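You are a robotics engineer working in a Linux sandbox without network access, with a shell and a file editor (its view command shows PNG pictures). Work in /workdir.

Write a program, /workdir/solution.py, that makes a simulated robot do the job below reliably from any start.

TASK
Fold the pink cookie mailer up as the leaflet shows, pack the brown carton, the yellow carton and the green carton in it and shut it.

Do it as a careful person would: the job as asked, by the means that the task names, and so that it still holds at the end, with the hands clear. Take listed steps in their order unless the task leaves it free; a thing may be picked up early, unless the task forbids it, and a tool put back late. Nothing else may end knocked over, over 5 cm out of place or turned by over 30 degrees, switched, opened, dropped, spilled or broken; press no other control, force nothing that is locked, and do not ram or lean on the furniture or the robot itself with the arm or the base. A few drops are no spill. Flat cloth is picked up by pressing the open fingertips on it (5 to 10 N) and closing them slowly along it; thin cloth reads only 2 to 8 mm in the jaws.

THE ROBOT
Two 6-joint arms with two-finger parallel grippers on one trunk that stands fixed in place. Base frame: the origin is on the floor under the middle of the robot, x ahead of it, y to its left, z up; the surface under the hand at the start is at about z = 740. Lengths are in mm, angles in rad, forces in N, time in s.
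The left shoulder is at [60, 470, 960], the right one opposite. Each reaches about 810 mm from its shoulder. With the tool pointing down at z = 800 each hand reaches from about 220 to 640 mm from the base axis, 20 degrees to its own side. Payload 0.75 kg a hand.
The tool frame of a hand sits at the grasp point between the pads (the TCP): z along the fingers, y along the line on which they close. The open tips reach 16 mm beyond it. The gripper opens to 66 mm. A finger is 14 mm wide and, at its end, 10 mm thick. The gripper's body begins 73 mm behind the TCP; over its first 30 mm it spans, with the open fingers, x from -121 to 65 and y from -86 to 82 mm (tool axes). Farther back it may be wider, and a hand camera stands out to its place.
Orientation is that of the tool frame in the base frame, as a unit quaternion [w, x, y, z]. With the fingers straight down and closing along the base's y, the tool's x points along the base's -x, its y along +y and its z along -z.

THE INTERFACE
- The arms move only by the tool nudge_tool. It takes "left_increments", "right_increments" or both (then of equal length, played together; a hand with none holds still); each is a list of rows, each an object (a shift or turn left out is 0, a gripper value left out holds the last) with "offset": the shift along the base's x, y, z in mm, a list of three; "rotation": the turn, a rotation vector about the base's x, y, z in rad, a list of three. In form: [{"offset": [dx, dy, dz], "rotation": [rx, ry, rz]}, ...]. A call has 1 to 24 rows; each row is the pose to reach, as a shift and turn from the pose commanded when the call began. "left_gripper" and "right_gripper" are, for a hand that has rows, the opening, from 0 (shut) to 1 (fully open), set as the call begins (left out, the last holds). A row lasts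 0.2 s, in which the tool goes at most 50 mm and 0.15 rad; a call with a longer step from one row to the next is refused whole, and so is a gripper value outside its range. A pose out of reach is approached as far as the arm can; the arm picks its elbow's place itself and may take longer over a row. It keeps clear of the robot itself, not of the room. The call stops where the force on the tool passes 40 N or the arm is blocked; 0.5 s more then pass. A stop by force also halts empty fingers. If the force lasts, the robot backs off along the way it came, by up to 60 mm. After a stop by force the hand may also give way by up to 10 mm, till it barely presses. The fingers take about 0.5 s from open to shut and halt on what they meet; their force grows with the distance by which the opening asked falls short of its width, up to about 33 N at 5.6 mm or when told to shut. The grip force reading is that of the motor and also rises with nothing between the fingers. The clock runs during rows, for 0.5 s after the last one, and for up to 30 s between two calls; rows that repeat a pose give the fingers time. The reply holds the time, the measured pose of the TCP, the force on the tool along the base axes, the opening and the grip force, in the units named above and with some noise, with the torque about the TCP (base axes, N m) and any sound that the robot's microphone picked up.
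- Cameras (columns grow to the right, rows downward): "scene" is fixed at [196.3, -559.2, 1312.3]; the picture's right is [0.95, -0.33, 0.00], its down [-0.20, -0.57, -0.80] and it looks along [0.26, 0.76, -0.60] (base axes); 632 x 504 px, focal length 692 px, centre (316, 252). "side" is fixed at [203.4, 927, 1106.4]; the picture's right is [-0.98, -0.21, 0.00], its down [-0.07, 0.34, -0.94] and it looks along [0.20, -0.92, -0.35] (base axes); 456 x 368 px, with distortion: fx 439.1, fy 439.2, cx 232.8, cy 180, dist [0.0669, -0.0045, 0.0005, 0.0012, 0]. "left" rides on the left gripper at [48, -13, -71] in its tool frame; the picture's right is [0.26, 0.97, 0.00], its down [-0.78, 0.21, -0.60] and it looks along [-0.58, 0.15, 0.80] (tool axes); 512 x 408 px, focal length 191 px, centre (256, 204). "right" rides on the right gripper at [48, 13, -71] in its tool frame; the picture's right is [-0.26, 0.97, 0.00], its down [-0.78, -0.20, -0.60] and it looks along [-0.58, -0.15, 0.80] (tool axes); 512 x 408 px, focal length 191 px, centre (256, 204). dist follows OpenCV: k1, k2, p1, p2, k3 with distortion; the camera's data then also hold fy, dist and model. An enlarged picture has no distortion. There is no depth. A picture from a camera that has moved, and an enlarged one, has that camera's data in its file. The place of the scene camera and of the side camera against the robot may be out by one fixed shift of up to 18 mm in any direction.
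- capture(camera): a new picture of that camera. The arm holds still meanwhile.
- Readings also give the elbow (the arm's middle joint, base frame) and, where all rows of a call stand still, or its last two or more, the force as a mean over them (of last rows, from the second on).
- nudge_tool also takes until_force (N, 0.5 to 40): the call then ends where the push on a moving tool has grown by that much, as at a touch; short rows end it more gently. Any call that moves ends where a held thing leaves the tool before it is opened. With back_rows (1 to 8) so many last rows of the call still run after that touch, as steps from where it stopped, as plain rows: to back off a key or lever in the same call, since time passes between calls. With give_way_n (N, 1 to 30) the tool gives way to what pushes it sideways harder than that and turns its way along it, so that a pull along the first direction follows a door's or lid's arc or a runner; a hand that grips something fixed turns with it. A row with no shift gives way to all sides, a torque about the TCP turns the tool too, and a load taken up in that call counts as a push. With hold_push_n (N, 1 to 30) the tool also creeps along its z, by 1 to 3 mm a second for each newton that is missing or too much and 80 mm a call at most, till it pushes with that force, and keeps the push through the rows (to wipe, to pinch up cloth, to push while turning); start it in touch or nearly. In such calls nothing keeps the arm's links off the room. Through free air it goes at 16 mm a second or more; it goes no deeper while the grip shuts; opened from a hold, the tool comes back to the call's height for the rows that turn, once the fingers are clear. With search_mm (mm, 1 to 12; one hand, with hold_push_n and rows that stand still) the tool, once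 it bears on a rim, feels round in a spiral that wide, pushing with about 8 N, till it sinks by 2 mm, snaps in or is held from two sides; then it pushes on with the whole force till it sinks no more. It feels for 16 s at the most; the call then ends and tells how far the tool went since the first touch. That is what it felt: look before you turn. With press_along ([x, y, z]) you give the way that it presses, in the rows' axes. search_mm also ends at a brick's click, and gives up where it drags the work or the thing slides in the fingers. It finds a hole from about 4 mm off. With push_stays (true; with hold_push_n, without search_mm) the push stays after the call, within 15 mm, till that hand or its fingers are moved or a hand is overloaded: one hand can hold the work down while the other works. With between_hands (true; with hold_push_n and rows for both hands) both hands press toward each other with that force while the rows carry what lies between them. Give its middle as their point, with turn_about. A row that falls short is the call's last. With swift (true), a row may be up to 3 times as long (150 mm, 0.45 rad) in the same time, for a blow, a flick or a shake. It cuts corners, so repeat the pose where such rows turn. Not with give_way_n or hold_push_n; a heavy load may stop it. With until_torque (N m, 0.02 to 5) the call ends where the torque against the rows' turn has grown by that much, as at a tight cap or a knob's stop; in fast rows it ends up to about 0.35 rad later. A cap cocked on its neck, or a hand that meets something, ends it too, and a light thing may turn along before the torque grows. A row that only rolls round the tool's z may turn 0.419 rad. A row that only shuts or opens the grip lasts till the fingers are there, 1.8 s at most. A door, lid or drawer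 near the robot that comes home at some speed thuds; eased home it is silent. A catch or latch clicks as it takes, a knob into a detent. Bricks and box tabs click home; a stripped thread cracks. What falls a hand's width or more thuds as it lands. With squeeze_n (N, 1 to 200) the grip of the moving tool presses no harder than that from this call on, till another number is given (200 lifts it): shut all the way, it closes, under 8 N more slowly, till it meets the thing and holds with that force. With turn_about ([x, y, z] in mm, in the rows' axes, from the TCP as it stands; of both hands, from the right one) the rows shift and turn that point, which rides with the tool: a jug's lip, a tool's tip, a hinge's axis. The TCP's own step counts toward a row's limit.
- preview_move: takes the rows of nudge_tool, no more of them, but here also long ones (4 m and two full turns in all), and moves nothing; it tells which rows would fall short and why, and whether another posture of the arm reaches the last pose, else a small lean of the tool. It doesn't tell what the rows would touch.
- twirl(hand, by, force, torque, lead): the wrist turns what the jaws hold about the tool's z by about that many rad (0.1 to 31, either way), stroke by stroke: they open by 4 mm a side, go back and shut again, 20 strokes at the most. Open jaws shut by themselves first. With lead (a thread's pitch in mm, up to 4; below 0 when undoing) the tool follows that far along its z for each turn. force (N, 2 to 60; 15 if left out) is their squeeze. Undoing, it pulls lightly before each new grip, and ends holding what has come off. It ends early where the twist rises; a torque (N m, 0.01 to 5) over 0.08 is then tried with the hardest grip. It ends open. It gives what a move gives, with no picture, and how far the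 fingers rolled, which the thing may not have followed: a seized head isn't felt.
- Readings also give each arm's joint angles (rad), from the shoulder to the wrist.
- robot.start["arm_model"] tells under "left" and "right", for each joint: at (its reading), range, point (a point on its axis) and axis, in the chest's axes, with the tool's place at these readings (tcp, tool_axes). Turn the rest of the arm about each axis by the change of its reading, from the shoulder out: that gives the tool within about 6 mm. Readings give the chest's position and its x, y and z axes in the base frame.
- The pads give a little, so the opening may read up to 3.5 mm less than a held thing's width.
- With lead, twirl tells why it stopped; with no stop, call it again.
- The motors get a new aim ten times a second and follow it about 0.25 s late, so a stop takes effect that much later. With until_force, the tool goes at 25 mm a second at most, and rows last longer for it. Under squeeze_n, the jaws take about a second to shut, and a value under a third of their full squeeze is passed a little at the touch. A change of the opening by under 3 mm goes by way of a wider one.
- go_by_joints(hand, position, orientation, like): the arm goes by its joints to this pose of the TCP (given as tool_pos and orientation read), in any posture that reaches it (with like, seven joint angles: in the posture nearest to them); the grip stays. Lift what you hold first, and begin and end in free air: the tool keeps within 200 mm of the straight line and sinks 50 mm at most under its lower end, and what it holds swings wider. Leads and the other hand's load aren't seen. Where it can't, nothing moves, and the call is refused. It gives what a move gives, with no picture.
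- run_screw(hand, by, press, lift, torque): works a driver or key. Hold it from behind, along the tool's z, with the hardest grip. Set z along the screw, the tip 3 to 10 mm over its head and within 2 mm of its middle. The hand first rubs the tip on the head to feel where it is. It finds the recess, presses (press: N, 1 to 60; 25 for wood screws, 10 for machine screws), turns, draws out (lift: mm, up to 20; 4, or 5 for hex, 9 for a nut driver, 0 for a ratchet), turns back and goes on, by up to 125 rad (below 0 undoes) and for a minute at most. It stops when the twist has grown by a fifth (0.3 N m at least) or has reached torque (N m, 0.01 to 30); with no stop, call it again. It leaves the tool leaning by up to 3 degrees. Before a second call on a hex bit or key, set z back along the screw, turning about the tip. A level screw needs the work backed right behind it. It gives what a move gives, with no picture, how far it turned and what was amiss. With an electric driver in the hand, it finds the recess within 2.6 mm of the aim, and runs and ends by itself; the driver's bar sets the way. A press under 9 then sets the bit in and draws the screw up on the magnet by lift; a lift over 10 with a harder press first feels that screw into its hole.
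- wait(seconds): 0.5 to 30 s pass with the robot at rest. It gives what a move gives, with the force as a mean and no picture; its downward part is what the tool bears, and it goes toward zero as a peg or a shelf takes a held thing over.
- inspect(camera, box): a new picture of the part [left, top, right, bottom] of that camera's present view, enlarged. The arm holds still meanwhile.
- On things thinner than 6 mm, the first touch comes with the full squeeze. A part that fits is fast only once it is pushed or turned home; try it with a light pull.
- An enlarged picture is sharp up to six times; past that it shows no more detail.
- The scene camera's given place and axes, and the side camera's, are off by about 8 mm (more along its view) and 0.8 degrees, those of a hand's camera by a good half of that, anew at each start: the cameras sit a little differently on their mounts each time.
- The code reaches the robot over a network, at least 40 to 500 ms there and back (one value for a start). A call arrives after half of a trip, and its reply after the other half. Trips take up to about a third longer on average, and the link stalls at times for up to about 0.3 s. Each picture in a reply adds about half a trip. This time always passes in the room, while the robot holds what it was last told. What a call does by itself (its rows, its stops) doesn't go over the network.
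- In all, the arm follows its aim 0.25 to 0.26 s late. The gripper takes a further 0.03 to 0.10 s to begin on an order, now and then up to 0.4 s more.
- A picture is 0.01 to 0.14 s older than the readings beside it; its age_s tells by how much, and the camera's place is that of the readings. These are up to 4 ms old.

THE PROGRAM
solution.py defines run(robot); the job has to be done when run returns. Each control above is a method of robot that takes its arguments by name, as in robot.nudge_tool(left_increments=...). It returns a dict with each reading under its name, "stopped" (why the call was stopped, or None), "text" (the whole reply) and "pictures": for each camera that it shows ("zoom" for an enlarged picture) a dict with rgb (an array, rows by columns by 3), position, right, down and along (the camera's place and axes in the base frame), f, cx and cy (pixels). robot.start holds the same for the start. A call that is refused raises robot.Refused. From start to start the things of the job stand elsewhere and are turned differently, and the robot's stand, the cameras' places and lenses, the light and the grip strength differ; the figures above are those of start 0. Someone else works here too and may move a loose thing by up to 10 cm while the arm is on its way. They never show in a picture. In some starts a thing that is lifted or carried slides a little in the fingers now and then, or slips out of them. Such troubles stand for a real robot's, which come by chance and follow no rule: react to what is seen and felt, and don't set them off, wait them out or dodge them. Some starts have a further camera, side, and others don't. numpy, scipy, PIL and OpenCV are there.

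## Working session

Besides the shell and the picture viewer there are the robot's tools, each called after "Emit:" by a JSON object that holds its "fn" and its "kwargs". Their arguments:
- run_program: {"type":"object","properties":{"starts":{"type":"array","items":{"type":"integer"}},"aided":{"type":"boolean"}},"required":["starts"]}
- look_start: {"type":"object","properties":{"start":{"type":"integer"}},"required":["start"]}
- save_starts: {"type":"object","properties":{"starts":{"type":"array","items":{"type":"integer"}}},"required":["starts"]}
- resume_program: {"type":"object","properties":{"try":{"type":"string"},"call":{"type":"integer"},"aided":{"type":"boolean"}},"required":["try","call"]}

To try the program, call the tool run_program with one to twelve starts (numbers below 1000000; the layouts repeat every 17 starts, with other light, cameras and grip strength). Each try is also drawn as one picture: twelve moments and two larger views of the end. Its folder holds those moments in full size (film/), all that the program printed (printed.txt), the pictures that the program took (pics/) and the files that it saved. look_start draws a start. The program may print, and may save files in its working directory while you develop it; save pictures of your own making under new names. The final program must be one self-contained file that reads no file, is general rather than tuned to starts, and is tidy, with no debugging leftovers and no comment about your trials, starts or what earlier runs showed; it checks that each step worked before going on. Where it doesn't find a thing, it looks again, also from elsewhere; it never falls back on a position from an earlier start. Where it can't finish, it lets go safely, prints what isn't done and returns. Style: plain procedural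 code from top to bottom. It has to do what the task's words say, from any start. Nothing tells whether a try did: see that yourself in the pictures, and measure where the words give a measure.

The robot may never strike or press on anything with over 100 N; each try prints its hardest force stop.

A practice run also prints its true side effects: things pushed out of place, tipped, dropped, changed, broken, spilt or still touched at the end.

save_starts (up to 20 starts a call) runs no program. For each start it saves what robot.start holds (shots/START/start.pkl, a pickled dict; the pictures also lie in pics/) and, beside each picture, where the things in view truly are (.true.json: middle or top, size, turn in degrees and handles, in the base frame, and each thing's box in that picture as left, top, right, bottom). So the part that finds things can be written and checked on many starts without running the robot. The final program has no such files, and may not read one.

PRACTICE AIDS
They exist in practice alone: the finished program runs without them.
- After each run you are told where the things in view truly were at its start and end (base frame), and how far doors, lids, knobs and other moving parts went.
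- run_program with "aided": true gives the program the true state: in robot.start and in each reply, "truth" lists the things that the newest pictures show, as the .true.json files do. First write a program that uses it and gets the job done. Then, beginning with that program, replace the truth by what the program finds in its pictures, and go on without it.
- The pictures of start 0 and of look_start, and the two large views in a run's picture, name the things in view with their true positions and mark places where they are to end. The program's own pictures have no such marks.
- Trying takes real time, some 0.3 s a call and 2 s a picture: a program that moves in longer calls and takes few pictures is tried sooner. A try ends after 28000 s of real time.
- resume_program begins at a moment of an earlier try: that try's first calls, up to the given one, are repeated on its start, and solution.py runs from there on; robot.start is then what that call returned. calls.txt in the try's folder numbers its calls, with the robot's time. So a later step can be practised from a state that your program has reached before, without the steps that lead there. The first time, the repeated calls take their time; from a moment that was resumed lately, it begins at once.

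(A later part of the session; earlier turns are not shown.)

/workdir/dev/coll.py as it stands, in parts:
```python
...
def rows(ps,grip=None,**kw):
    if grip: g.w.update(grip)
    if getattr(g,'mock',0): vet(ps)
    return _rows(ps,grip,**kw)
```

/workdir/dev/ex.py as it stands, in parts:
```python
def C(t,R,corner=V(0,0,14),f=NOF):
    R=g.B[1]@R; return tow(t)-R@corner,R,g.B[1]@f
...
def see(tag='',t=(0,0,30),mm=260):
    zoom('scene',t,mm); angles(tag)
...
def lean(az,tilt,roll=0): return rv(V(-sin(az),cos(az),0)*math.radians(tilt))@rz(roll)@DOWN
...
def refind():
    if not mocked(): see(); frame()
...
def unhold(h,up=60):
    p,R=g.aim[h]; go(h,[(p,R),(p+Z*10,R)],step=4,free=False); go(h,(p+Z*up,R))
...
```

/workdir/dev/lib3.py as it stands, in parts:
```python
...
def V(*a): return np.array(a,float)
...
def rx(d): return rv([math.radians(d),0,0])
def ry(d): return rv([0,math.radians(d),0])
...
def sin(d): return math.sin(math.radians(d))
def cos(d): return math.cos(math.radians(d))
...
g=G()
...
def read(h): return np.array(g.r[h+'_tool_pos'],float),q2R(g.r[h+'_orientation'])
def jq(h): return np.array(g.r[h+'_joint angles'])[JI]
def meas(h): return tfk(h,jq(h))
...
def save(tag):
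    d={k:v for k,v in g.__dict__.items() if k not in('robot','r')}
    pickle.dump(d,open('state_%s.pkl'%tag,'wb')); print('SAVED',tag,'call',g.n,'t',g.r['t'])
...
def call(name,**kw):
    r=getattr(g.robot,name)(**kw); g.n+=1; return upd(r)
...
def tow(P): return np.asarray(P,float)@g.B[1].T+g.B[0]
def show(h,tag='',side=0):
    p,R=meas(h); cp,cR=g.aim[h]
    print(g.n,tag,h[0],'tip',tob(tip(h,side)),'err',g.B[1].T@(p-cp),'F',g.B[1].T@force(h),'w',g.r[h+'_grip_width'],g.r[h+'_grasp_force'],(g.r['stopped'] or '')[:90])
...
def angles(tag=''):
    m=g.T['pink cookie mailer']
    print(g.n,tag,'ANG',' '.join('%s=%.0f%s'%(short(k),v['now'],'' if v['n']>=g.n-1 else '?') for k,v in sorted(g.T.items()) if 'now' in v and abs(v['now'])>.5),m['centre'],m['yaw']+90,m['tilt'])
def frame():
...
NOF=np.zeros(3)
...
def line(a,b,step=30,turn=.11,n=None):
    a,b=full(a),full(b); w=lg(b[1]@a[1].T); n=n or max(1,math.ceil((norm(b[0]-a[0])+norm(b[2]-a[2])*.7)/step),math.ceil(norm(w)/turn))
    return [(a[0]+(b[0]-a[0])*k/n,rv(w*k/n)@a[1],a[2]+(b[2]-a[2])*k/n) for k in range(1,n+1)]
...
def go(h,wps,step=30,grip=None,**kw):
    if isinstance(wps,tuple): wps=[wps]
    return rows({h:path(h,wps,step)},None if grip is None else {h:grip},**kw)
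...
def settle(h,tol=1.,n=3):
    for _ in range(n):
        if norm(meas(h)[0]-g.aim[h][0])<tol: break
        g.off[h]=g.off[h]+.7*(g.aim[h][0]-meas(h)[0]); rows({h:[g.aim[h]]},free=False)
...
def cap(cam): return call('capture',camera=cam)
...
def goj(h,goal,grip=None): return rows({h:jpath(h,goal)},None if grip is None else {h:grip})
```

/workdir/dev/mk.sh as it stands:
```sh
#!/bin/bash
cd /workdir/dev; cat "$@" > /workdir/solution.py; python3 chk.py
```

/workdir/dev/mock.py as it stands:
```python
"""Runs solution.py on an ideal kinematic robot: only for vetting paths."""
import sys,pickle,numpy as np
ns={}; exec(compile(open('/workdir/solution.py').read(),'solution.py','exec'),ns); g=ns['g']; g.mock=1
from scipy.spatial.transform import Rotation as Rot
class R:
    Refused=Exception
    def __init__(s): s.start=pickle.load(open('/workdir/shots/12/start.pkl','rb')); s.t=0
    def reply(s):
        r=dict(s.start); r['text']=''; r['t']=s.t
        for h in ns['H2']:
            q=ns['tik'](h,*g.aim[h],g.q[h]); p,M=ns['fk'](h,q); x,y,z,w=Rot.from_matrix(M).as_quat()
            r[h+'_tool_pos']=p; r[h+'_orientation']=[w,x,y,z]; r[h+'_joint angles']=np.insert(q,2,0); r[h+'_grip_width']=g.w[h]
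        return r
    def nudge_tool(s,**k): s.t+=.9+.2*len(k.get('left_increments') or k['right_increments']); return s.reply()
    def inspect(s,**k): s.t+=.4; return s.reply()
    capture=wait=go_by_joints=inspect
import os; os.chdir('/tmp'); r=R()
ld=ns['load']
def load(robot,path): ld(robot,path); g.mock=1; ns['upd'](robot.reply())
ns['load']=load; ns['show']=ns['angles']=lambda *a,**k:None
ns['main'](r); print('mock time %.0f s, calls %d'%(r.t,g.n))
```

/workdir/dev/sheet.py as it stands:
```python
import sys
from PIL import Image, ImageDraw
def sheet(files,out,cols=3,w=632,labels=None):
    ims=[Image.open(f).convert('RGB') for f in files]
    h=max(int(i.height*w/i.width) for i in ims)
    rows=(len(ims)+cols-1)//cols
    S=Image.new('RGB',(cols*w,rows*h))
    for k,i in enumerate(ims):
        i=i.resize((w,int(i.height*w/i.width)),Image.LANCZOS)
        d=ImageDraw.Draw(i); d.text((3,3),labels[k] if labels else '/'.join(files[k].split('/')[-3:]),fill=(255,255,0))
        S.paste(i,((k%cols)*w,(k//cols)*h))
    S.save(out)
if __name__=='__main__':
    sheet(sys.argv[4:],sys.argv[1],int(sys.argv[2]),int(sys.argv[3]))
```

Emit:
{"fn": "resume_program", "kwargs": {"try": "059_start12", "call": 57, "aided": true}}

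```text
start 12: the program ran to its end; ended at 175 s after 17 calls; force stops 0; side effects: order box is still touched; picture: runs/060_start12/film.png
truly, at the start (base frame, mm): pink cookie mailer middle [359.0, 110.0, 741.0], turned -81.0 degrees; brown carton middle [499.0, -126.0, 754.0], turned -180.0 degrees; pink cookie mailer inside top [363.0, 111.0, 743.0], turned -81.0 degrees; yellow carton middle [381.0, -163.0, 754.0], turned 39.0 degrees; green carton middle [273.0, -218.0, 754.0], turned 24.0 degrees; orange star disc middle [368.0, -436.0, 760.0], turned -90.0 degrees; blue clover disc middle [448.0, -436.0, 760.0], turned -90.0 degrees; pink cookie mailer right inner wall middle [386.0, -74.0, 741.0], turned to -0.0 degrees (shut 90.0, open 0.0); wooden disc rest middle [368.0, -436.0, 749.0], turned -90.0 degrees; yellow flower disc middle [288.0, -436.0, 760.0], turned -90.0 degrees; pink cookie mailer right wall top middle [382.0, -43.0, 741.0], turned to -0.0 degrees (shut 90.0, open 0.0); pink cookie mailer front wall middle [279.0, 99.0, 741.0], turned to 0.0 degrees (shut 90.0, open 0.0); red press knob middle [543.0, -436.0, 754.0], turned -90.0 degrees; pink cookie mailer left front ear middle [264.0, 210.0, 741.0], turned to -0.0 degrees (shut 90.0, open 0.0); pink cookie mailer right outer wall middle [377.0, -11.0, 741.0], turned to -0.0 degrees (shut 90.0, open 0.0); pink cookie mailer right front ear middle [297.0, -12.0, 741.0], turned to -0.0 degrees (shut 90.0, open 0.0)
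truly, at the end (base frame, mm): pink cookie mailer middle [292.0, 78.0, 741.0], turned -88.0 degrees; brown carton middle [499.0, -126.0, 754.0], turned -180.0 degrees; pink cookie mailer inside top [296.0, 78.0, 743.0], turned -88.0 degrees; yellow carton middle [381.0, -164.0, 754.0], turned 39.0 degrees; green carton middle [273.0, -218.0, 754.0], turned 24.0 degrees; pink cookie mailer back wall middle [373.0, 81.0, 743.0], turned to 2.5 degrees (shut 90.0, open 0.0); pink cookie mailer front wall middle [212.0, 75.0, 742.0], turned to 0.0 degrees (shut 90.0, open 0.0); pink cookie mailer right outer wall middle [297.0, -44.0, 742.0], turned to 0.2 degrees (shut 90.0, open 0.0); pink cookie mailer right back ear middle [375.0, -31.0, 743.0], turned to 0.1 degrees (shut 90.0, open 0.0); pink cookie mailer left lid wing middle [448.0, 187.0, 746.0], turned to 0.3 degrees (shut 90.0, open 0.0); pink cookie mailer left back ear middle [367.0, 193.0, 743.0], turned to 0.0 degrees (shut 90.0, open 0.0); pink cookie mailer left outer wall middle [288.0, 201.0, 742.0], turned to 0.0 degrees (shut 90.0, open 0.0); pink cookie mailer right front ear middle [217.0, -37.0, 742.0], turned to 0.1 degrees (shut 90.0, open 0.0); pink cookie mailer lid middle [452.0, 84.0, 746.0], turned to -0.3 degrees (shut 90.0, open 0.0); pink cookie mailer right wall top middle [298.0, -77.0, 742.0], turned to -0.1 degrees (shut 90.0, open 0.0); pink cookie mailer left front ear middle [209.0, 188.0, 742.0], turned to 0.0 degrees (shut 90.0, open 0.0)
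truly, parts that move: pink cookie mailer right inner wall turns from 90 (shut) to 0 (open) degrees: -0 at the start, -0 to 0.1 on the way, 0.1 at the end; pink cookie mailer right wall top turns from 90 (shut) to 0 (open) degrees: -0 at the start, -0.1 to -0 on the way, -0.1 at the end; pink cookie mailer front wall turns from 90 (shut) to 0 (open) degrees: 0 at the start, 0 to 0 on the way, 0 at the end; pink cookie mailer left front ear turns from 90 (shut) to 0 (open) degrees: -0 at the start, -0 to -0 on the way, 0 at the end; pink cookie mailer right outer wall turns from 90 (shut) to 0 (open) degrees: -0 at the start, -0 to 0.2 on the way, 0.2 at the end; pink cookie mailer right front ear turns from 90 (shut) to 0 (open) degrees: -0 at the start, -0 to 0.1 on the way, 0.1 at the end; pink cookie mailer left inner wall turns from 90 (shut) to 0 (open) degrees: 0.1 at the start, 0.1 to 0.1 on the way, 0.1 at the end; pink cookie mailer left wall top turns from 90 (shut) to 0 (open) degrees: -0.1 at the start, -0.1 to -0.1 on the way, -0.1 at the end
down [201.6 103.7   0.3] [0.1 1.1 7.2]
push [193.2 102.3   0.5] [12.5  2.  -1.2]
press [193.1 103.1   0.9] [10.5  3.9 20.6]
64  ANG  [293.0, 80.0, 741.0] 2.0 0
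66  ANG bw=2 lid=1 [293.0, 79.0, 741.0] 2.0 0
3 [191.9 101.    8. ] at 2.8 r 140.6 [ 5.5  4.2 -3.1] edge z 8.5
68  ANG bw=7 llw=3 lid=6 [293.0, 79.0, 741.0] 2.0 0
10 [189.7 100.7  25.1] at 9.8 r 140.3 [ 9.2  1.7 -2.1] edge z 25.8
70  ANG bw=12 llw=6 lid=9 [293.0, 78.0, 741.0] 2.0 0
18 [185.3 100.   45.4] at 18.3 r 141.0 [ 8.3  0.2 -2.9] edge z 44.8
72  ANG bw=17 llw=7 lid=12 [292.0, 78.0, 741.0] 2.0 0
25 [179.5 100.2  60.9] at 25.0 r 141.4 [ 7.7 -0.3 -3.1] edge z 59.7
74  ANG bw=2 [292.0, 78.0, 741.0] 2.0 0
45 [146.8  96.3  99.4] at 45.8 r 136.9 [ 4.3 -2.7 -0.8] edge z 5.9
SAVED lid call 74 t 174.8
```

```bash
cd /workdir/dev; cat >> ex.py <<'E'
def wall_pose(h,wall,v=-40,s=27,tilt=35):
    """h's fingertips on the front wall, s above its crease"""
    Q=ry(wall-90); return C(V(-51.4,0,1.2)+Q@V(0,v,s),Q@lean(90*SIDE[h],tilt,-90*SIDE[h]))
def tilted(f,theta,v):
    """f() with the box frame rolled about its line at v"""
    B=g.B; Q=rx(theta); g.B=(tow(V(0,v,0)-Q@V(0,v,0)),B[1]@Q); w=f(); g.B=B; return w
def pinch_front(h,wall=75):
    g.what='pinch'; v=40*SIDE[h]; p,R,_=wall_pose(h,wall,v)
    goj(h,(p-R[:,2]*70,R),grip=50); go(h,(p,R),step=12); settle(h); go(h,[(p,R)],grip=0,free=False); show(h,'pinched')
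def side_wall(h):
    s=SIDE[h]; o=OTHER[h]; v=-40*s; g.what='side'
    def T(vv,z,tilt,w=0): return C(V(0,s*vv,z),lean(90*s,tilt,180),V(0,0,14))
    goj(h,T(265,90,45),grip=0)
    go(o,[tilted(lambda:wall_pose(o,72,v),s*k,-s*213) for k in (0,4,8,12)],step=10,free=False); see('tilted'); show(o)
    go(h,[T(240,45,45),T(196,42,45)],step=15); see('under')
    rows({h:line(T(196,42,45),T(183,45,45),n=8),o:[tilted(lambda:wall_pose(o,72,v),s*k,-s*213) for k in np.linspace(12,0,9)[1:]]},free=False); see('down')
    go(o,wall_pose(o,90,v),step=6,free=False); see('upright'); save('under')
    go(h,[T(93+98*cos(b),98*sin(b),np.interp(b,[26,85],[45,0])) for b in range(30,81,10)],step=12,free=False); see('up'); show(h); show(o)
    go(h,[T(122,98,0)],grip=52,free=False); see('open'); save('open')
    for b in (20,45,70,90):
        go(h,T(26+90-42*sin(b),60+42*cos(b),0),step=8,free=False); see('roll %d'%b,(0,60*s,40),130); show(h)
    for z in (45,30,18):
        go(h,T(74,z,0),step=8,free=False); see('down %d'%z,(0,60*s,40),130); show(h)
    save('rolled')
    for w,c in ((36,80),(22,85),(12,89),(0,90)):
        go(h,T(c,18,0),grip=w,step=3,free=False); see('shut %d'%w,(0,60*s,40),130); show(h)
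    go(h,[T(90,18,0)],grip=30,free=False); go(h,T(90,90,0)); see('free',(0,60*s,40),130); save('side')
E
cat > e.py <<'E'
def main(robot):
    load(robot,'/workdir/runs/055_start12/state_ear.pkl'); g.leaf=630; g.ang={'front':70,'fearL':60}
    unhold('right',100); refind(); pinch_front('right'); refind(); save('pinched')
    side_wall('left')
    p,R=g.aim['right']; go('right',[(p,R)],grip=40,free=False); go('right',(p-R[:,2]*70,R)); see('released',(0,60,40),130)
E
./mk.sh lib3.py model.py vis1.py cal2.py coll.py ex.py e.py; python3 mock.py | grep -E 'VET|REACH|mock|Err'
```

```text
   VET 163 pinch r:tip-front -4@0/1 r:finger-front -6@0/1 r:finger-fearR -3@0/1
   VET 168 side r:tip-front -6@2/7 r:finger-front -7@3/7 r:finger-fearR -3@0/7
   REACH 168 side right 0 7 [1.14, 0.66, 1.76, -0.72, 0.05, 0.12]
   VET 172 side r:tip-front -6@5/8 r:finger-front -7@4/8 r:finger-fearR -3@7/8
   REACH 172 side right 0 8 [1.11, 0.58, 1.91, -3.31, 0.17, 2.73]
   VET 174 side r:tip-front -6@0/3 r:finger-front -9@0/3 r:finger-fearR -4@0/3
   REACH 174 side right 0 3 [1.09, 0.67, 1.73, 0.47, 0.12, -1.04]
   REACH 176 side left 4 11 [0.44, 0.38, 1.97, 0.59, 0.8, 3.12]
   REACH 178 side left 0 1 [0.72, 0.44, 1.68, -0.07, 1.07, 3.88]
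   REACH 180 side left 0 3 [0.74, 0.45, 1.66, -0.07, 1.08, 3.9]
   VET 182 side l:rail-r:d405 8@2/3
   REACH 182 side left 0 3 [0.77, 0.48, 1.61, -0.07, 1.1, 3.93]
   VET 184 side l:rail-r:d405 6@0/3 l:plate-r:d405 -2@2/3
   REACH 184 side left 0 3 [0.79, 0.52, 1.57, -0.07, 1.08, 3.95]
   VET 186 side l:plate-r:d405 -0@0/2
   REACH 186 side left 0 2 [0.81, 0.57, 1.56, -0.07, 1.05, 3.97]
   VET 188 side l:plate-r:d405 11@0/2
   REACH 188 side left 0 2 [0.81, 0.6, 1.57, -0.07, 1.02, 3.97]
   REACH 190 side left 0 2 [0.81, 0.63, 1.57, -0.07, 0.98, 3.97]
   VET 192 side l:finger-fearL 2@1/2
   REACH 192 side left 0 2 [0.81, 0.65, 1.58, -0.07, 0.95, 3.97]
   VET 194 side l:finger-fearL 2@1/3
   REACH 194 side left 0 3 [0.81, 0.66, 1.59, -0.07, 0.94, 3.97]
   VET 196 side l:finger-fearL 2@1/2
   REACH 196 side left 0 2 [0.8, 0.65, 1.61, -0.07, 0.93, 3.95]
   VET 198 side l:finger-fearL 2@1/2
   REACH 198 side left 0 2 [0.79, 0.64, 1.62, -0.07, 0.92, 3.95]
   REACH 200 side left 0 1 [0.78, 0.64, 1.63, -0.07, 0.91, 3.94]
   VET 202 side l:finger-fearL 2@0/1
   REACH 202 side left 0 1 [0.78, 0.64, 1.63, -0.07, 0.91, 3.94]
   VET 203 side l:plate-r:d405 11@1/3 l:rail-r:d405 11@2/3
   REACH 203 side left 0 3 [0.78, 0.59, 1.62, -0.07, 0.97, 3.94]
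   VET 205 side l:rail-r:d405 11@0/1 r:tip-front 3@0/1 r:finger-front -1@0/1 r:finger-fearR -0@0/1
   VET 206 side r:tip-front -1@0/3 r:finger-front -1@0/3
mock time 72 s, calls 208
```

```bash
cd /workdir/dev; python3 - <<'E'
s=open('ex.py').read()
s=s.replace("v=-40,s=27,tilt=35):","v=-40,s=27,tilt=12):").replace("Q@lean(90*SIDE[h],tilt,-90*SIDE[h]))","Q@lean(90*SIDE[h],tilt,90*SIDE[h]))").replace("v=40*SIDE[h]; p,R,_","v=55*SIDE[h]; p,R,_").replace("v=-40*s; g.what='side'","v=-55*s; g.what='side'")
s=s.replace("lean(90*s,tilt,180),V(0,0,14))","lean(90*s,tilt,-s*(180-2*tilt)),V(0,0,14))")
open('ex.py','w').write(s)
E
./mk.sh lib3.py model.py vis1.py cal2.py coll.py ex.py e.py; python3 mock.py | grep -E 'VET|REACH|mock|Err'
```

```text
   VET 164 pinch r:tip-front -4@0/1 r:finger-front -6@0/1
   VET 166 side r:plate-stand 11@2/7 r:tip-front -6@2/7 r:finger-front -7@2/7
   REACH 166 side right 3 7 [1.19, 0.64, 1.6, -0.42, 0.52, 3.02]
   VET 170 side r:tip-front -6@4/8 r:finger-front -7@4/8 r:plate-stand 11@4/8
   REACH 170 side right 0 8 [1.18, 0.59, 1.69, -0.44, 0.42, 3.06]
   VET 172 side r:tip-front -5@0/3 r:finger-front -7@0/3
   VET 184 side l:rail-r:cam 6@1/2
   VET 186 side l:rail-r:cam 3@1/2
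   VET 188 side l:rail-r:cam 1@1/2
   VET 190 side l:rail-r:cam 1@0/2 l:plate-r:cam 2@1/2 l:finger-fearL 2@1/2
   VET 192 side l:rail-r:cam 3@0/3 l:finger-fearL 2@2/3
   VET 194 side l:rail-r:cam 9@0/2 l:finger-fearL 2@1/2
   VET 196 side l:finger-fearL 2@1/2
   VET 200 side l:finger-fearL 2@0/1
   VET 203 side r:finger-front -1@0/1
   VET 204 side r:tip-front -1@0/3
mock time 64 s, calls 206
```

```bash
cd /workdir/dev; sed -i 's/s=27,tilt=12/s=27,tilt=3/; s/wall_pose(o,72,v)/wall_pose(o,80,v)/g; s/def pinch_front(h,wall=75)/def pinch_front(h,wall=80)/; s/v=55\*SIDE/v=62*SIDE/; s/v=-55\*s/v=-62*s/; s/C(V(0,s\*vv,z),lean(90\*s,tilt,-s/C(V(8,s*vv,z),lean(90*s,tilt,-s/' ex.py
./mk.sh lib3.py model.py vis1.py cal2.py coll.py ex.py e.py; python3 mock.py | grep -E 'VET|REACH|mock|Err'
```

```text
   VET 164 pinch r:tip-front -4@0/1 r:finger-front -6@0/1
   VET 166 side r:tip-front -4@0/7 r:finger-front -6@0/7
   VET 170 side r:tip-front -4@7/8 r:finger-front -6@7/8
   VET 172 side r:tip-front -3@0/2 r:finger-front -2@0/2
   VET 186 side l:rail-r:cam 9@1/2
   VET 188 side l:plate-r:cam 1@1/2
   VET 190 side l:plate-r:cam -6@1/2
   VET 192 side l:plate-r:cam -3@0/2
   VET 194 side l:plate-r:cam 3@0/2
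   VET 196 side l:plate-r:cam 7@0/2
   VET 198 side l:plate-r:cam 10@0/1
   VET 200 side l:plate-r:cam 10@0/1
   VET 203 side r:finger-front -1@0/1
   VET 204 side r:tip-front -1@0/3
mock time 64 s, calls 206
```

```bash
cd /workdir/dev; sed -i 's/s=27,tilt=3/s=27,tilt=12/; s/C(V(8,s\*vv,z)/C(V(12,s*vv,z)/' ex.py
./mk.sh lib3.py model.py vis1.py cal2.py coll.py ex.py e.py; python3 mock.py | grep -E 'VET|REACH|mock|Err'
```

```text
   VET 164 pinch r:tip-front -4@0/1 r:finger-front -6@0/1 r:finger-fearR -2@0/1
   VET 166 side r:tip-front -4@0/7 r:finger-front -6@0/7 r:finger-fearR -2@0/7
   VET 170 side r:tip-front -4@7/8 r:finger-front -6@7/8 r:finger-fearR -2@6/8
   VET 172 side r:tip-front -3@0/2 r:finger-front -5@0/2 r:finger-fearR -1@0/2
   VET 188 side l:plate-r:cam 11@1/2
   VET 190 side l:plate-r:cam 8@1/2
   VET 192 side l:plate-r:cam 10@0/3
   VET 203 side r:finger-front -1@0/1 r:finger-fearR -0@0/1
   VET 204 side r:tip-front -1@0/3
mock time 64 s, calls 206
```

Emit:
{"fn": "resume_program", "kwargs": {"try": "055_start12", "call": 159, "aided": true}}

```text
start 12: the program ran to its end; ended at 436 s after 52 calls; force stops 0; side effects: none; picture: runs/061_start12/film.png
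truly, at the start (base frame, mm): pink cookie mailer middle [359.0, 110.0, 741.0], turned -81.0 degrees; brown carton middle [499.0, -126.0, 754.0], turned -180.0 degrees; pink cookie mailer inside top [363.0, 111.0, 743.0], turned -81.0 degrees; yellow carton middle [381.0, -163.0, 754.0], turned 39.0 degrees; green carton middle [273.0, -218.0, 754.0], turned 24.0 degrees; orange star disc middle [368.0, -436.0, 760.0], turned -90.0 degrees; blue clover disc middle [448.0, -436.0, 760.0], turned -90.0 degrees; pink cookie mailer right inner wall middle [386.0, -74.0, 741.0], turned to -0.0 degrees (shut 90.0, open 0.0); wooden disc rest middle [368.0, -436.0, 749.0], turned -90.0 degrees; yellow flower disc middle [288.0, -436.0, 760.0], turned -90.0 degrees; pink cookie mailer right wall top middle [382.0, -43.0, 741.0], turned to -0.0 degrees (shut 90.0, open 0.0); pink cookie mailer front wall middle [279.0, 99.0, 741.0], turned to 0.0 degrees (shut 90.0, open 0.0); red press knob middle [543.0, -436.0, 754.0], turned -90.0 degrees; pink cookie mailer left front ear middle [264.0, 210.0, 741.0], turned to -0.0 degrees (shut 90.0, open 0.0); pink cookie mailer right outer wall middle [377.0, -11.0, 741.0], turned to -0.0 degrees (shut 90.0, open 0.0); pink cookie mailer right front ear middle [297.0, -12.0, 741.0], turned to -0.0 degrees (shut 90.0, open 0.0)
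truly, at the end (base frame, mm): pink cookie mailer middle [374.0, 68.0, 741.0], turned -95.0 degrees; brown carton middle [499.0, -126.0, 754.0], turned -180.0 degrees; pink cookie mailer inside top [378.0, 68.0, 743.0], turned -95.0 degrees; yellow carton middle [385.0, -193.0, 754.0], turned 35.0 degrees; green carton middle [273.0, -218.0, 754.0], turned 24.0 degrees; pink cookie mailer right front ear middle [305.0, -39.0, 768.0], turned to 0.1 degrees (shut 90.0, open 0.0); pink cookie mailer left front ear middle [341.0, 173.0, 773.0], turned to 58.4 degrees (shut 90.0, open 0.0); pink cookie mailer left outer wall middle [384.0, 190.0, 744.0], turned to 5.2 degrees (shut 90.0, open 0.0); pink cookie mailer front wall middle [314.0, 73.0, 769.0], turned to 73.0 degrees (shut 90.0, open 0.0); pink cookie mailer left wall top middle [386.0, 222.0, 749.0], turned to 31.5 degrees (shut 90.0, open 0.0); pink cookie mailer left inner wall middle [388.0, 247.0, 768.0], turned to -0.2 degrees (shut 90.0, open 0.0); pink cookie mailer left back ear middle [462.0, 174.0, 742.0], turned to 0.4 degrees (shut 90.0, open 0.0); pink cookie mailer right outer wall middle [364.0, -54.0, 742.0], turned to 0.8 degrees (shut 90.0, open 0.0); pink cookie mailer right wall top middle [361.0, -86.0, 742.0], turned to 1.3 degrees (shut 90.0, open 0.0); pink cookie mailer back wall middle [454.0, 62.0, 742.0], turned to 0.8 degrees (shut 90.0, open 0.0); pink cookie mailer right inner wall middle [359.0, -117.0, 744.0], turned to 1.2 degrees (shut 90.0, open 0.0)
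truly, parts that move: pink cookie mailer right inner wall turns from 90 (shut) to 0 (open) degrees: -0 at the start, -0 to 1.2 on the way, 1.2 at the end; pink cookie mailer right wall top turns from 90 (shut) to 0 (open) degrees: -0 at the start, -0 to 1.5 on the way, 1.3 at the end; pink cookie mailer front wall turns from 90 (shut) to 0 (open) degrees: 0 at the start, 0 to 90.2 on the way, 73 at the end; pink cookie mailer left front ear turns from 90 (shut) to 0 (open) degrees: -0 at the start, -0 to 116.1 on the way, 58.4 at the end; pink cookie mailer right outer wall turns from 90 (shut) to 0 (open) degrees: -0 at the start, -0 to 2.6 on the way, 0.8 at the end; pink cookie mailer right front ear turns from 90 (shut) to 0 (open) degrees: -0 at the start, -0 to 0.1 on the way, 0.1 at the end; pink cookie mailer back wall turns from 90 (shut) to 0 (open) degrees: 0.2 at the start, 0 to 0.8 on the way, 0.8 at the end; pink cookie mailer right back ear turns from 90 (shut) to 0 (open) degrees: 0.1 at the start, 0.1 to 0.6 on the way, 0.6 at the end
1  l tip [ 13.8 108.3  97.5] err [ 1.8 -1.7  0.9] F [-3.9  2.2 -1.2] w 0.4 26.0 
181  r tip [-51.4 -60.7  29.7] err [0.  1.3 1.5] F [-2.5 -4.9  1.2] w 2.6 33.2 
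183 open ANG fw=90 lfe=58 low=6 lwt=32 rbe=1 riw=1 row=1 rwt=1 [374.0, 68.0, 742.0] -5.0 0
SAVED open call 183 t 408.7
185 roll 20 ANG fw=90 lfe=58 low=5 lwt=32 rbe=1 riw=1 row=1 rwt=1 [374.0, 68.0, 742.0] -5.0 0
185  l tip [ 13.1 100.6 100.2] err [ 1.2 -1.1  0.7] F [-2.2  2.3  0.9] w 52.0 0.1 
187 roll 45 ANG fw=90 lfe=58 low=5 lwt=32 rbe=1 riw=1 row=1 rwt=1 [374.0, 68.0, 742.0] -5.0 0
187  l tip [13.4 85.3 89.8] err [ 1.4 -1.   0.1] F [-3.4  2.7  1. ] w 52.0 0.0 
189 roll 70 ANG bw=1 fw=90 lfe=58 low=5 lwt=32 rbe=1? riw=1 row=1 rwt=1 [374.0, 68.0, 742.0] -5.0 0
189  l tip [12.5 75.3 75. ] err [ 0.5 -1.3  0.7] F [-3.   2.5  0.7] w 52.0 0.1 
191 roll 90 ANG bw=1 fw=90 lfe=58 low=5 lwt=32 rbe=1? riw=1 row=1 rwt=1 [374.0, 68.0, 742.0] -5.0 0
191  l tip [14.4 73.6 63. ] err [ 2.3 -0.4  3. ] F [ 1.2 -0.8  1.7] w 52.0 0.0 
193 down 45 ANG bw=1 fw=90 lfe=58 low=5 lwt=32 rbe=1? riw=1 row=1 rwt=1 [374.0, 68.0, 742.0] -5.0 0
193  l tip [12.9 73.6 45.1] err [ 0.8 -0.5  0.1] F [ 1.7 -0.5  1.5] w 52.0 0.1 
195 down 30 ANG bw=1 fw=90 lfe=58 low=5 lwt=32 rbe=1? riw=1 row=1 rwt=1 [374.0, 68.0, 742.0] -5.0 0
195  l tip [12.5 72.6 30. ] err [ 0.5 -1.4 -0. ] F [ 1.5 -1.   0.9] w 52.0 0.0 
197 down 18 ANG bw=1 fw=90 lfe=58 low=5 lwt=32 rbe=1? riw=1 row=1 rwt=1 [374.0, 68.0, 742.0] -5.0 0
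197  l tip [12.3 73.2 17.3] err [ 0.3 -0.9 -0.7] F [ 1.  -1.   1.5] w 52.0 0.1 
SAVED rolled call 197 t 421.6
199 shut 36 ANG bw=1 fw=90 lfe=58 low=5 lwt=32 rbe=1? riw=1 row=1 rwt=1 [374.0, 68.0, 742.0] -5.0 0
199  l tip [13.  79.5 18.2] err [ 1.  -0.5  0.2] F [ 4.5 -4.1 -2.3] w 36.1 0.1 
201 shut 22 ANG bw=1 fw=90 lfe=58 low=5 lwt=32 rbe=1? riw=1 row=1 rwt=1 [374.0, 68.0, 742.0] -5.0 0
201  l tip [13.1 84.4 18.7] err [ 1.1 -0.7  0.7] F [ 4.9 -4.1 -1.6] w 22.0 0.0 
203 shut 12 ANG bw=1 fw=90 lfe=58 low=5 lwt=32 rbe=1? riw=1 row=1 rwt=1 [374.0, 68.0, 742.0] -5.0 0
203  l tip [13.  90.1 18.2] err [1.1 1.  0.2] F [ 5.1 -3.8 -2.8] w 12.0 0.0 
205 shut 0 ANG bw=1 fw=90 lfe=58 low=5 lwt=32 rbe=1? riw=1 row=1 rwt=1 [374.0, 68.0, 742.0] -5.0 0
205  l tip [13.7 90.3 19.1] err [1.7 0.3 1.1] F [ 2.9 -3.5 -2. ] w 0.0 25.2 
208 free ANG bw=1? fw=90 lfe=58 low=5 lwt=32 rbe=1 riw=1 row=1 rwt=1 [374.0, 68.0, 742.0] -5.0 0
SAVED side call 208 t 432.3
211 released ANG bw=1 fw=73 lfe=58 low=5 lwt=32 rbe=1? riw=1 row=1 rwt=1 [374.0, 68.0, 741.0] -5.0 0
```

```bash
cd /workdir; head -22 runs/061_start12/printed.txt; python3 dev/sheet.py v/a.png 3 500 $(ls runs/061_start12/pics/*zoom.png | tail -19 | head -6)
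```

```text
162  ANG fw=68 lfe=60 [373.0, 69.0, 742.0] -5.0 0
169 pinched r tip [-57.5 -62.1  28.8] err [-1.5 -0.   1. ] F [ 2.1  6.5 -0.1] w 2.6 33.5 
170  ANG fw=80 lfe=60 [373.0, 68.0, 742.0] -5.0 0
SAVED pinched call 170 t 387.0
173 tilted ANG fw=75 lfe=60 riw=1 row=3 rwt=2 [373.0, 62.0, 781.0] -5.0 13
173  r tip [-57.  -72.6  58.2] err [-1.  -1.5 -0.4] F [ 2.3  6.7 -2.3] w 2.6 32.9 
175 under ANG fw=75 lfe=60 riw=1 row=3 rwt=2 [373.0, 61.0, 782.0] -5.0 13
177 down ANG fw=80 lfe=60 liw=9 low=22 lwt=11 riw=1 row=1 rwt=1 [373.0, 66.0, 743.0] -5.0 0
179 upright ANG fw=88 lfe=58 liw=13 low=9 lwt=36 rbe=1 riw=1 row=1 rwt=1 [374.0, 68.0, 743.0] -5.0 1
SAVED under call 179 t 402.1
181 up ANG fw=90 lfe=58 low=6 lwt=32 rbe=1 riw=1 row=1 rwt=1 [374.0, 68.0, 742.0] -5.0 0
181  l tip [ 13.8 108.3  97.5] err [ 1.8 -1.7  0.9] F [-3.9  2.2 -1.2] w 0.4 26.0 
181  r tip [-51.4 -60.7  29.7] err [0.  1.3 1.5] F [-2.5 -4.9  1.2] w 2.6 33.2 
183 open ANG fw=90 lfe=58 low=6 lwt=32 rbe=1 riw=1 row=1 rwt=1 [374.0, 68.0, 742.0] -5.0 0
SAVED open call 183 t 408.7
185 roll 20 ANG fw=90 lfe=58 low=5 lwt=32 rbe=1 riw=1 row=1 rwt=1 [374.0, 68.0, 742.0] -5.0 0
185  l tip [ 13.1 100.6 100.2] err [ 1.2 -1.1  0.7] F [-2.2  2.3  0.9] w 52.0 0.1 
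187 roll 45 ANG fw=90 lfe=58 low=5 lwt=32 rbe=1 riw=1 row=1 rwt=1 [374.0, 68.0, 742.0] -5.0 0
187  l tip [13.4 85.3 89.8] err [ 1.4 -1.   0.1] F [-3.4  2.7  1. ] w 52.0 0.0 
189 roll 70 ANG bw=1 fw=90 lfe=58 low=5 lwt=32 rbe=1? riw=1 row=1 rwt=1 [374.0, 68.0, 742.0] -5.0 0
189  l tip [12.5 75.3 75. ] err [ 0.5 -1.3  0.7] F [-3.   2.5  0.7] w 52.0 0.1 
191 roll 90 ANG bw=1 fw=90 lfe=58 low=5 lwt=32 rbe=1? riw=1 row=1 rwt=1 [374.0, 68.0, 742.0] -5.0 0
```

View /workdir/v/a.png

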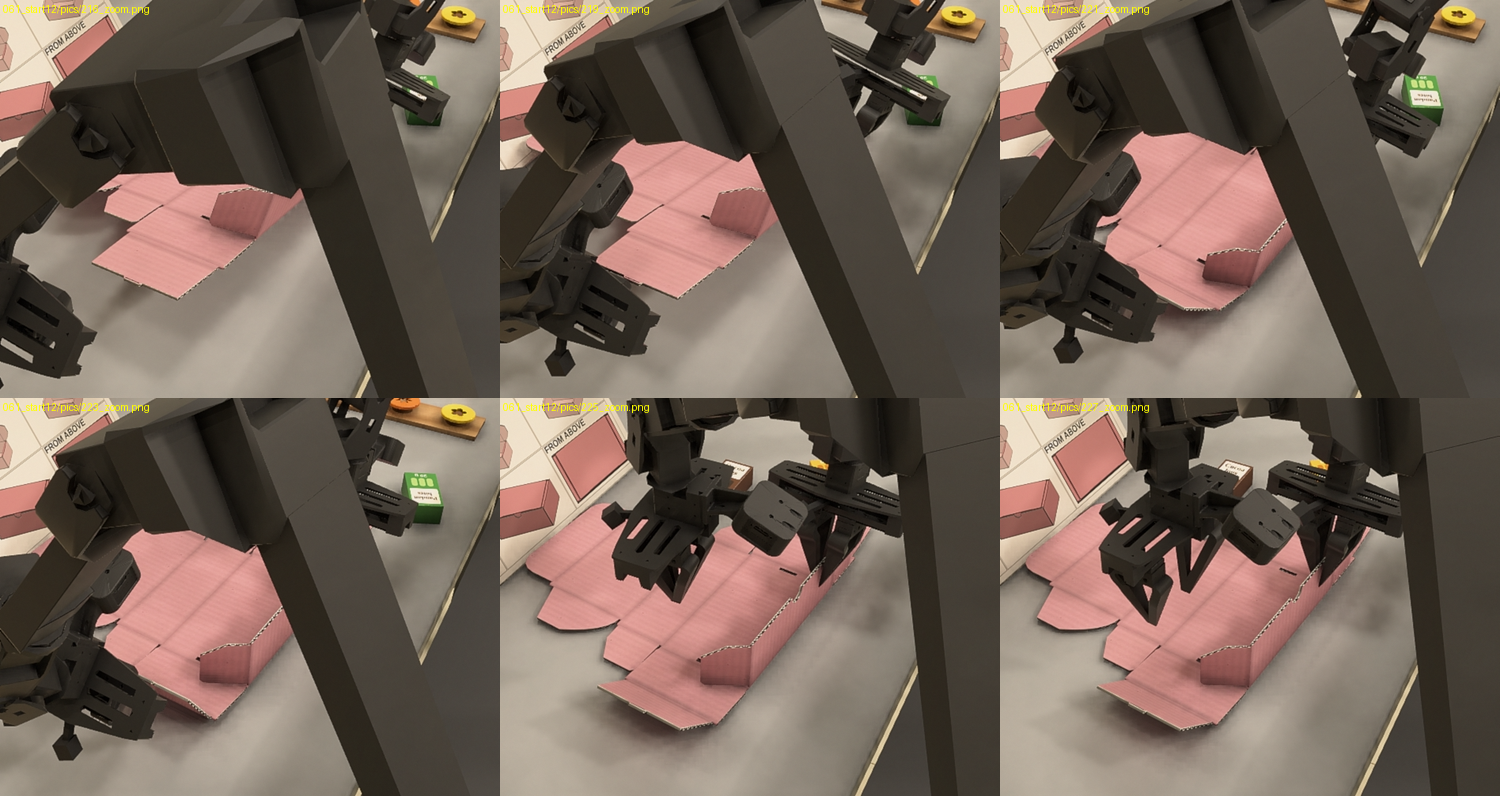

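```bash
cd /workdir/dev; python3 - <<'E'
s=open('ex.py').read(); i=s.index('def side_wall')
s=s[:i]+'''def side_wall(h):
    s=SIDE[h]; o=OTHER[h]; v=-62*s; g.what='side'; wall=73
    def T(vv,z,tilt,w=0): return C(V(12,s*vv,z),lean(90*s,tilt,-s*(180-2*tilt)),V(0,0,14))
    goj(h,T(265,90,45),grip=0)
    go(o,[tilted(lambda:wall_pose(o,80,v),s*k,-s*213) for k in (0,4,8,12)],step=10,free=False)
    go(h,[T(240,45,45),T(196,42,45)],step=15)
    rows({h:line(T(196,42,45),T(175,35,45),n=8),o:[tilted(lambda:wall_pose(o,wall+k*.6,v),s*k,-s*213) for k in np.linspace(12,0,9)[1:]]},free=False); see('down')
    for w in ((150,35,45),(130,38,45),(115,44,35),(104,48,22)): go(h,T(*w),step=8,free=False); see(str(w))
    go(o,wall_pose(o,90,v),step=6,free=False); see('upright'); save('under')
    go(h,[T(106,70,10),T(108,92,0)],step=8,free=False); see('up')
    go(h,[T(126,92,0)],grip=52,free=False); see('open'); save('open')
    for b in (20,45,70,90):
        go(h,T(26+90-42*sin(b),60+np.interp(b,[0,90],[32,42])*cos(b),0),step=8,free=False); see('roll %d'%b,(0,60*s,40),130)
    for z in (45,30,18):
        go(h,T(74,z,0),step=8,free=False); see('down %d'%z,(0,60*s,40),130); show(h)
    save('rolled')
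    for w,c in ((36,80),(22,85),(12,89),(0,90)):
        go(h,T(c,18,0),grip=w,step=3,free=False); see('shut %d'%w,(0,60*s,40),130); show(h)
    go(h,[T(90,18,0)],grip=30,free=False); go(h,T(90,90,0)); see('free',(0,60*s,40),130); save('side')
'''
open('ex.py','w').write(s)
E
cat > e.py <<'E'
def main(robot):
    load(robot,'/workdir/runs/061_start12/state_pinched.pkl'); g.leaf=630; g.ang={'front':80,'fearL':60}
    side_wall('left')
    p,R=g.aim['right']; go('right',[(p,R)],grip=40,free=False); go('right',(p-R[:,2]*70,R)); see('released',(0,60,40),130)
E
sed -i "s/if 'now' in v and abs(v\['now'\])>.5/if 'now' in v and abs(v['now'])>2.5/" lib3.py
./mk.sh lib3.py model.py vis1.py cal2.py coll.py ex.py e.py; python3 mock.py | grep -E 'REACH|mock|Err|l:'
```

```text
   VET 199 side l:plate-r:cam 11@1/2
   VET 201 side l:plate-r:cam 8@1/2
   VET 203 side l:plate-r:cam 10@0/3
mock time 52 s, calls 217
```

Emit:
{"fn": "resume_program", "kwargs": {"try": "061_start12", "call": 170, "aided": true}}

```text
start 12: the program ran to its end; ended at 434 s after 39 calls; force stops 0; side effects: order box front is still touched; picture: runs/062_start12/film.png
truly, at the start (base frame, mm): pink cookie mailer middle [359.0, 110.0, 741.0], turned -81.0 degrees; brown carton middle [499.0, -126.0, 754.0], turned -180.0 degrees; pink cookie mailer inside top [363.0, 111.0, 743.0], turned -81.0 degrees; yellow carton middle [381.0, -163.0, 754.0], turned 39.0 degrees; green carton middle [273.0, -218.0, 754.0], turned 24.0 degrees; orange star disc middle [368.0, -436.0, 760.0], turned -90.0 degrees; blue clover disc middle [448.0, -436.0, 760.0], turned -90.0 degrees; pink cookie mailer right inner wall middle [386.0, -74.0, 741.0], turned to -0.0 degrees (shut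 90.0, open 0.0); wooden disc rest middle [368.0, -436.0, 749.0], turned -90.0 degrees; yellow flower disc middle [288.0, -436.0, 760.0], turned -90.0 degrees; pink cookie mailer right wall top middle [382.0, -43.0, 741.0], turned to -0.0 degrees (shut 90.0, open 0.0); pink cookie mailer front wall middle [279.0, 99.0, 741.0], turned to 0.0 degrees (shut 90.0, open 0.0); red press knob middle [543.0, -436.0, 754.0], turned -90.0 degrees; pink cookie mailer left front ear middle [264.0, 210.0, 741.0], turned to -0.0 degrees (shut 90.0, open 0.0); pink cookie mailer right outer wall middle [377.0, -11.0, 741.0], turned to -0.0 degrees (shut 90.0, open 0.0); pink cookie mailer right front ear middle [297.0, -12.0, 741.0], turned to -0.0 degrees (shut 90.0, open 0.0)
truly, at the end (base frame, mm): pink cookie mailer middle [375.0, 66.0, 742.0], turned -95.0 degrees; brown carton middle [499.0, -126.0, 754.0], turned -180.0 degrees; pink cookie mailer inside top [379.0, 66.0, 743.0], turned -95.0 degrees; yellow carton middle [385.0, -193.0, 754.0], turned 35.0 degrees; green carton middle [273.0, -218.0, 754.0], turned 24.0 degrees; pink cookie mailer left inner wall middle [383.0, 152.0, 774.0], turned to 108.3 degrees (shut 90.0, open 0.0); pink cookie mailer left outer wall middle [384.0, 159.0, 771.0], turned to 89.8 degrees (shut 90.0, open 0.0); pink cookie mailer left wall top middle [384.0, 156.0, 801.0], turned to 70.0 degrees (shut 90.0, open 0.0); pink cookie mailer left front ear middle [355.0, 159.0, 769.0], turned to 89.5 degrees (shut 90.0, open 0.0); pink cookie mailer right front ear middle [314.0, -41.0, 769.0], turned to 0.1 degrees (shut 90.0, open 0.0); pink cookie mailer front wall middle [324.0, 71.0, 770.0], turned to 90.4 degrees (shut 90.0, open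 0.0); pink cookie mailer left back ear middle [464.0, 171.0, 743.0], turned to 0.4 degrees (shut 90.0, open 0.0); pink cookie mailer right outer wall middle [364.0, -56.0, 742.0], turned to 0.8 degrees (shut 90.0, open 0.0); pink cookie mailer right wall top middle [361.0, -88.0, 742.0], turned to 1.3 degrees (shut 90.0, open 0.0); pink cookie mailer back wall middle [456.0, 59.0, 742.0], turned to 1.5 degrees (shut 90.0, open 0.0); pink cookie mailer right inner wall middle [358.0, -119.0, 744.0], turned to 1.2 degrees (shut 90.0, open 0.0)
truly, parts that move: pink cookie mailer right inner wall turns from 90 (shut) to 0 (open) degrees: -0 at the start, -0 to 1.2 on the way, 1.2 at the end; pink cookie mailer right wall top turns from 90 (shut) to 0 (open) degrees: -0 at the start, -0 to 1.5 on the way, 1.3 at the end; pink cookie mailer front wall turns from 90 (shut) to 0 (open) degrees: 0 at the start, 0 to 90.7 on the way, 90.4 at the end; pink cookie mailer left front ear turns from 90 (shut) to 0 (open) degrees: -0 at the start, -0 to 90.2 on the way, 89.5 at the end; pink cookie mailer right outer wall turns from 90 (shut) to 0 (open) degrees: -0 at the start, -0 to 2.6 on the way, 0.8 at the end; pink cookie mailer right front ear turns from 90 (shut) to 0 (open) degrees: -0 at the start, -0 to 0.1 on the way, 0.1 at the end; pink cookie mailer right back ear turns from 90 (shut) to 0 (open) degrees: 0.1 at the start, 0.1 to 0.4 on the way, 0.3 at the end; pink cookie mailer back wall turns from 90 (shut) to 0 (open) degrees: 0 at the start, 0 to 1.5 on the way, 1.5 at the end
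175 down ANG fw=74 lfe=60 liw=7 low=30 lwt=8 [375.0, 65.0, 742.0] -6.0 1
177 (150, 35, 45) ANG fw=73 lfe=66 liw=8 low=40 lwt=9 [375.0, 65.0, 742.0] -6.0 0
179 (130, 38, 45) ANG fw=73 lfe=74 liw=6 low=51 lwt=7 [375.0, 64.0, 742.0] -6.0 0
181 (115, 44, 35) ANG fw=74 lfe=83 liw=4 low=71 lwt=5 [375.0, 65.0, 742.0] -6.0 1
183 (104, 48, 22) ANG fw=74 lfe=88 liw=4 low=87 lwt=4 [375.0, 65.0, 742.0] -6.0 1
185 upright ANG fw=90 lfe=89 liw=4 low=87 lwt=4 [374.0, 65.0, 742.0] -5.0 0
SAVED under call 185 t 409.5
187 up ANG fw=91 lfe=89 liw=4 low=82 lwt=5 [374.0, 66.0, 742.0] -5.0 0
189 open ANG fw=91 lfe=89 liw=3 low=87 lwt=3 [374.0, 66.0, 742.0] -5.0 0
SAVED open call 189 t 414.7
191 roll 20 ANG fw=91 lfe=90 liw=12 low=90 lwt=24 [374.0, 66.0, 742.0] -5.0 0
193 roll 45 ANG fw=91 lfe=90 liw=11 low=90 lwt=46 [374.0, 66.0, 742.0] -5.0 0
195 roll 70 ANG fw=90 lfe=90 liw=11 low=90 lwt=65 [374.0, 66.0, 741.0] -5.0 0
197 roll 90 ANG fw=90 lfe=90 liw=10 low=90 lwt=80 [374.0, 66.0, 741.0] -5.0 0
199 down 45 ANG fw=90 lfe=90 liw=10 low=90 lwt=99 [374.0, 66.0, 741.0] -5.0 0
199  l tip [14.  73.8 48. ] err [ 1.9 -0.2  3. ] F [ 2.5 -0.6  3.9] w 51.6 0.1 
201 down 30 ANG fw=90 lfe=90 liw=27 low=90 lwt=100 [374.0, 66.0, 741.0] -5.0 0
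201  l tip [13.5 72.9 33.8] err [ 1.4 -1.1  3.8] F [ 1.4 -0.8  4.1] w 51.7 0.1 
203 down 18 ANG fw=90 lfe=90 liw=37 low=90 lwt=100 [374.0, 66.0, 741.0] -5.0 0
203  l tip [12.7 72.1 20.7] err [ 0.6 -1.9  2.7] F [ 1.4 -1.7  2.9] w 51.6 0.2 
SAVED rolled call 203 t 427.6
205 shut 36 ANG fw=90 lfe=90 liw=49 low=90 lwt=100 [374.0, 67.0, 742.0] -5.0 0
205  l tip [12.4 75.8 20.9] err [ 0.3 -4.3  2.9] F [ 4.8 -6.  -1.2] w 36.0 1.2 
207 shut 22 ANG fw=90 lfe=89 liw=63 low=89 lwt=98 [374.0, 67.0, 742.0] -5.0 0
207  l tip [12.9 80.9 20.6] err [ 0.9 -4.1  2.6] F [ 5.1 -6.2 -0.5] w 23.5 6.8 
   > stopped in row 2 (left hand): the held thing left the tool; the commanded pose is now the measured one
ABORT stopped in row 2 (left hand): the held thing left the tool; the commanded pose is now the measured one
208  l tip [15.2 86.9 22.9] err [0. 0. 0.] F [ 2.6 -2.8  0.2] w 12.0 0.1 stopped in row 2 (left hand): the held thing left the tool; the commanded pose is now the 
208  r tip [-50.  -60.8  29.8] err [0. 0. 0.] F [0.5 2.2 4. ] w 2.4 32.9 stopped in row 2 (left hand): the held thing left the tool; the commanded pose is now the 
209 abort ANG fw=90 lfe=90 liw=108 low=90 lwt=70 [375.0, 66.0, 742.0] -5.0 0
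```

```bash
cd /workdir/dev; cat >> ex.py <<'E'
def recover():
    for h in H2: g.cmd[h]=read(h); g.aim[h]=meas(h); g.q[h]=jq(h); g.s[h]=np.zeros(6); g.bend[h]=np.zeros(6); g.f[h]=NOF
E
cat > e.py <<'E'
def main(robot):
    load(robot,'/workdir/runs/062_start12/state_rolled.pkl'); g.n=208; recover(); h='left'; s=1; g.tolerate=1; print(robot.start['text'][-600:])
    def T(vv,z,tilt,w=0): return C(V(12,s*vv,z),lean(90*s,tilt,-s*(180-2*tilt)),V(0,0,14))
    go(h,T(88,21,0),grip=0,step=3,free=False); see('shut',(0,60*s,40),130); show(h)
    go(h,[T(88,21,0)],grip=30,free=False); see('opened',(0,60*s,40),130); go(h,T(88,90,0)); see('free',(0,60*s,40),130)
    p,R=g.aim['right']; go('right',[(p,R)],grip=40,free=False); go('right',(p-R[:,2]*70,R)); see('released',(0,60,40),130)
    go(h,T(40,110,0)); cap('left'); call('wait',seconds=20); see('later',(0,60,40),130); save('left')
E
./mk.sh lib3.py model.py vis1.py cal2.py coll.py ex.py e.py
```

```text
(no output)
```

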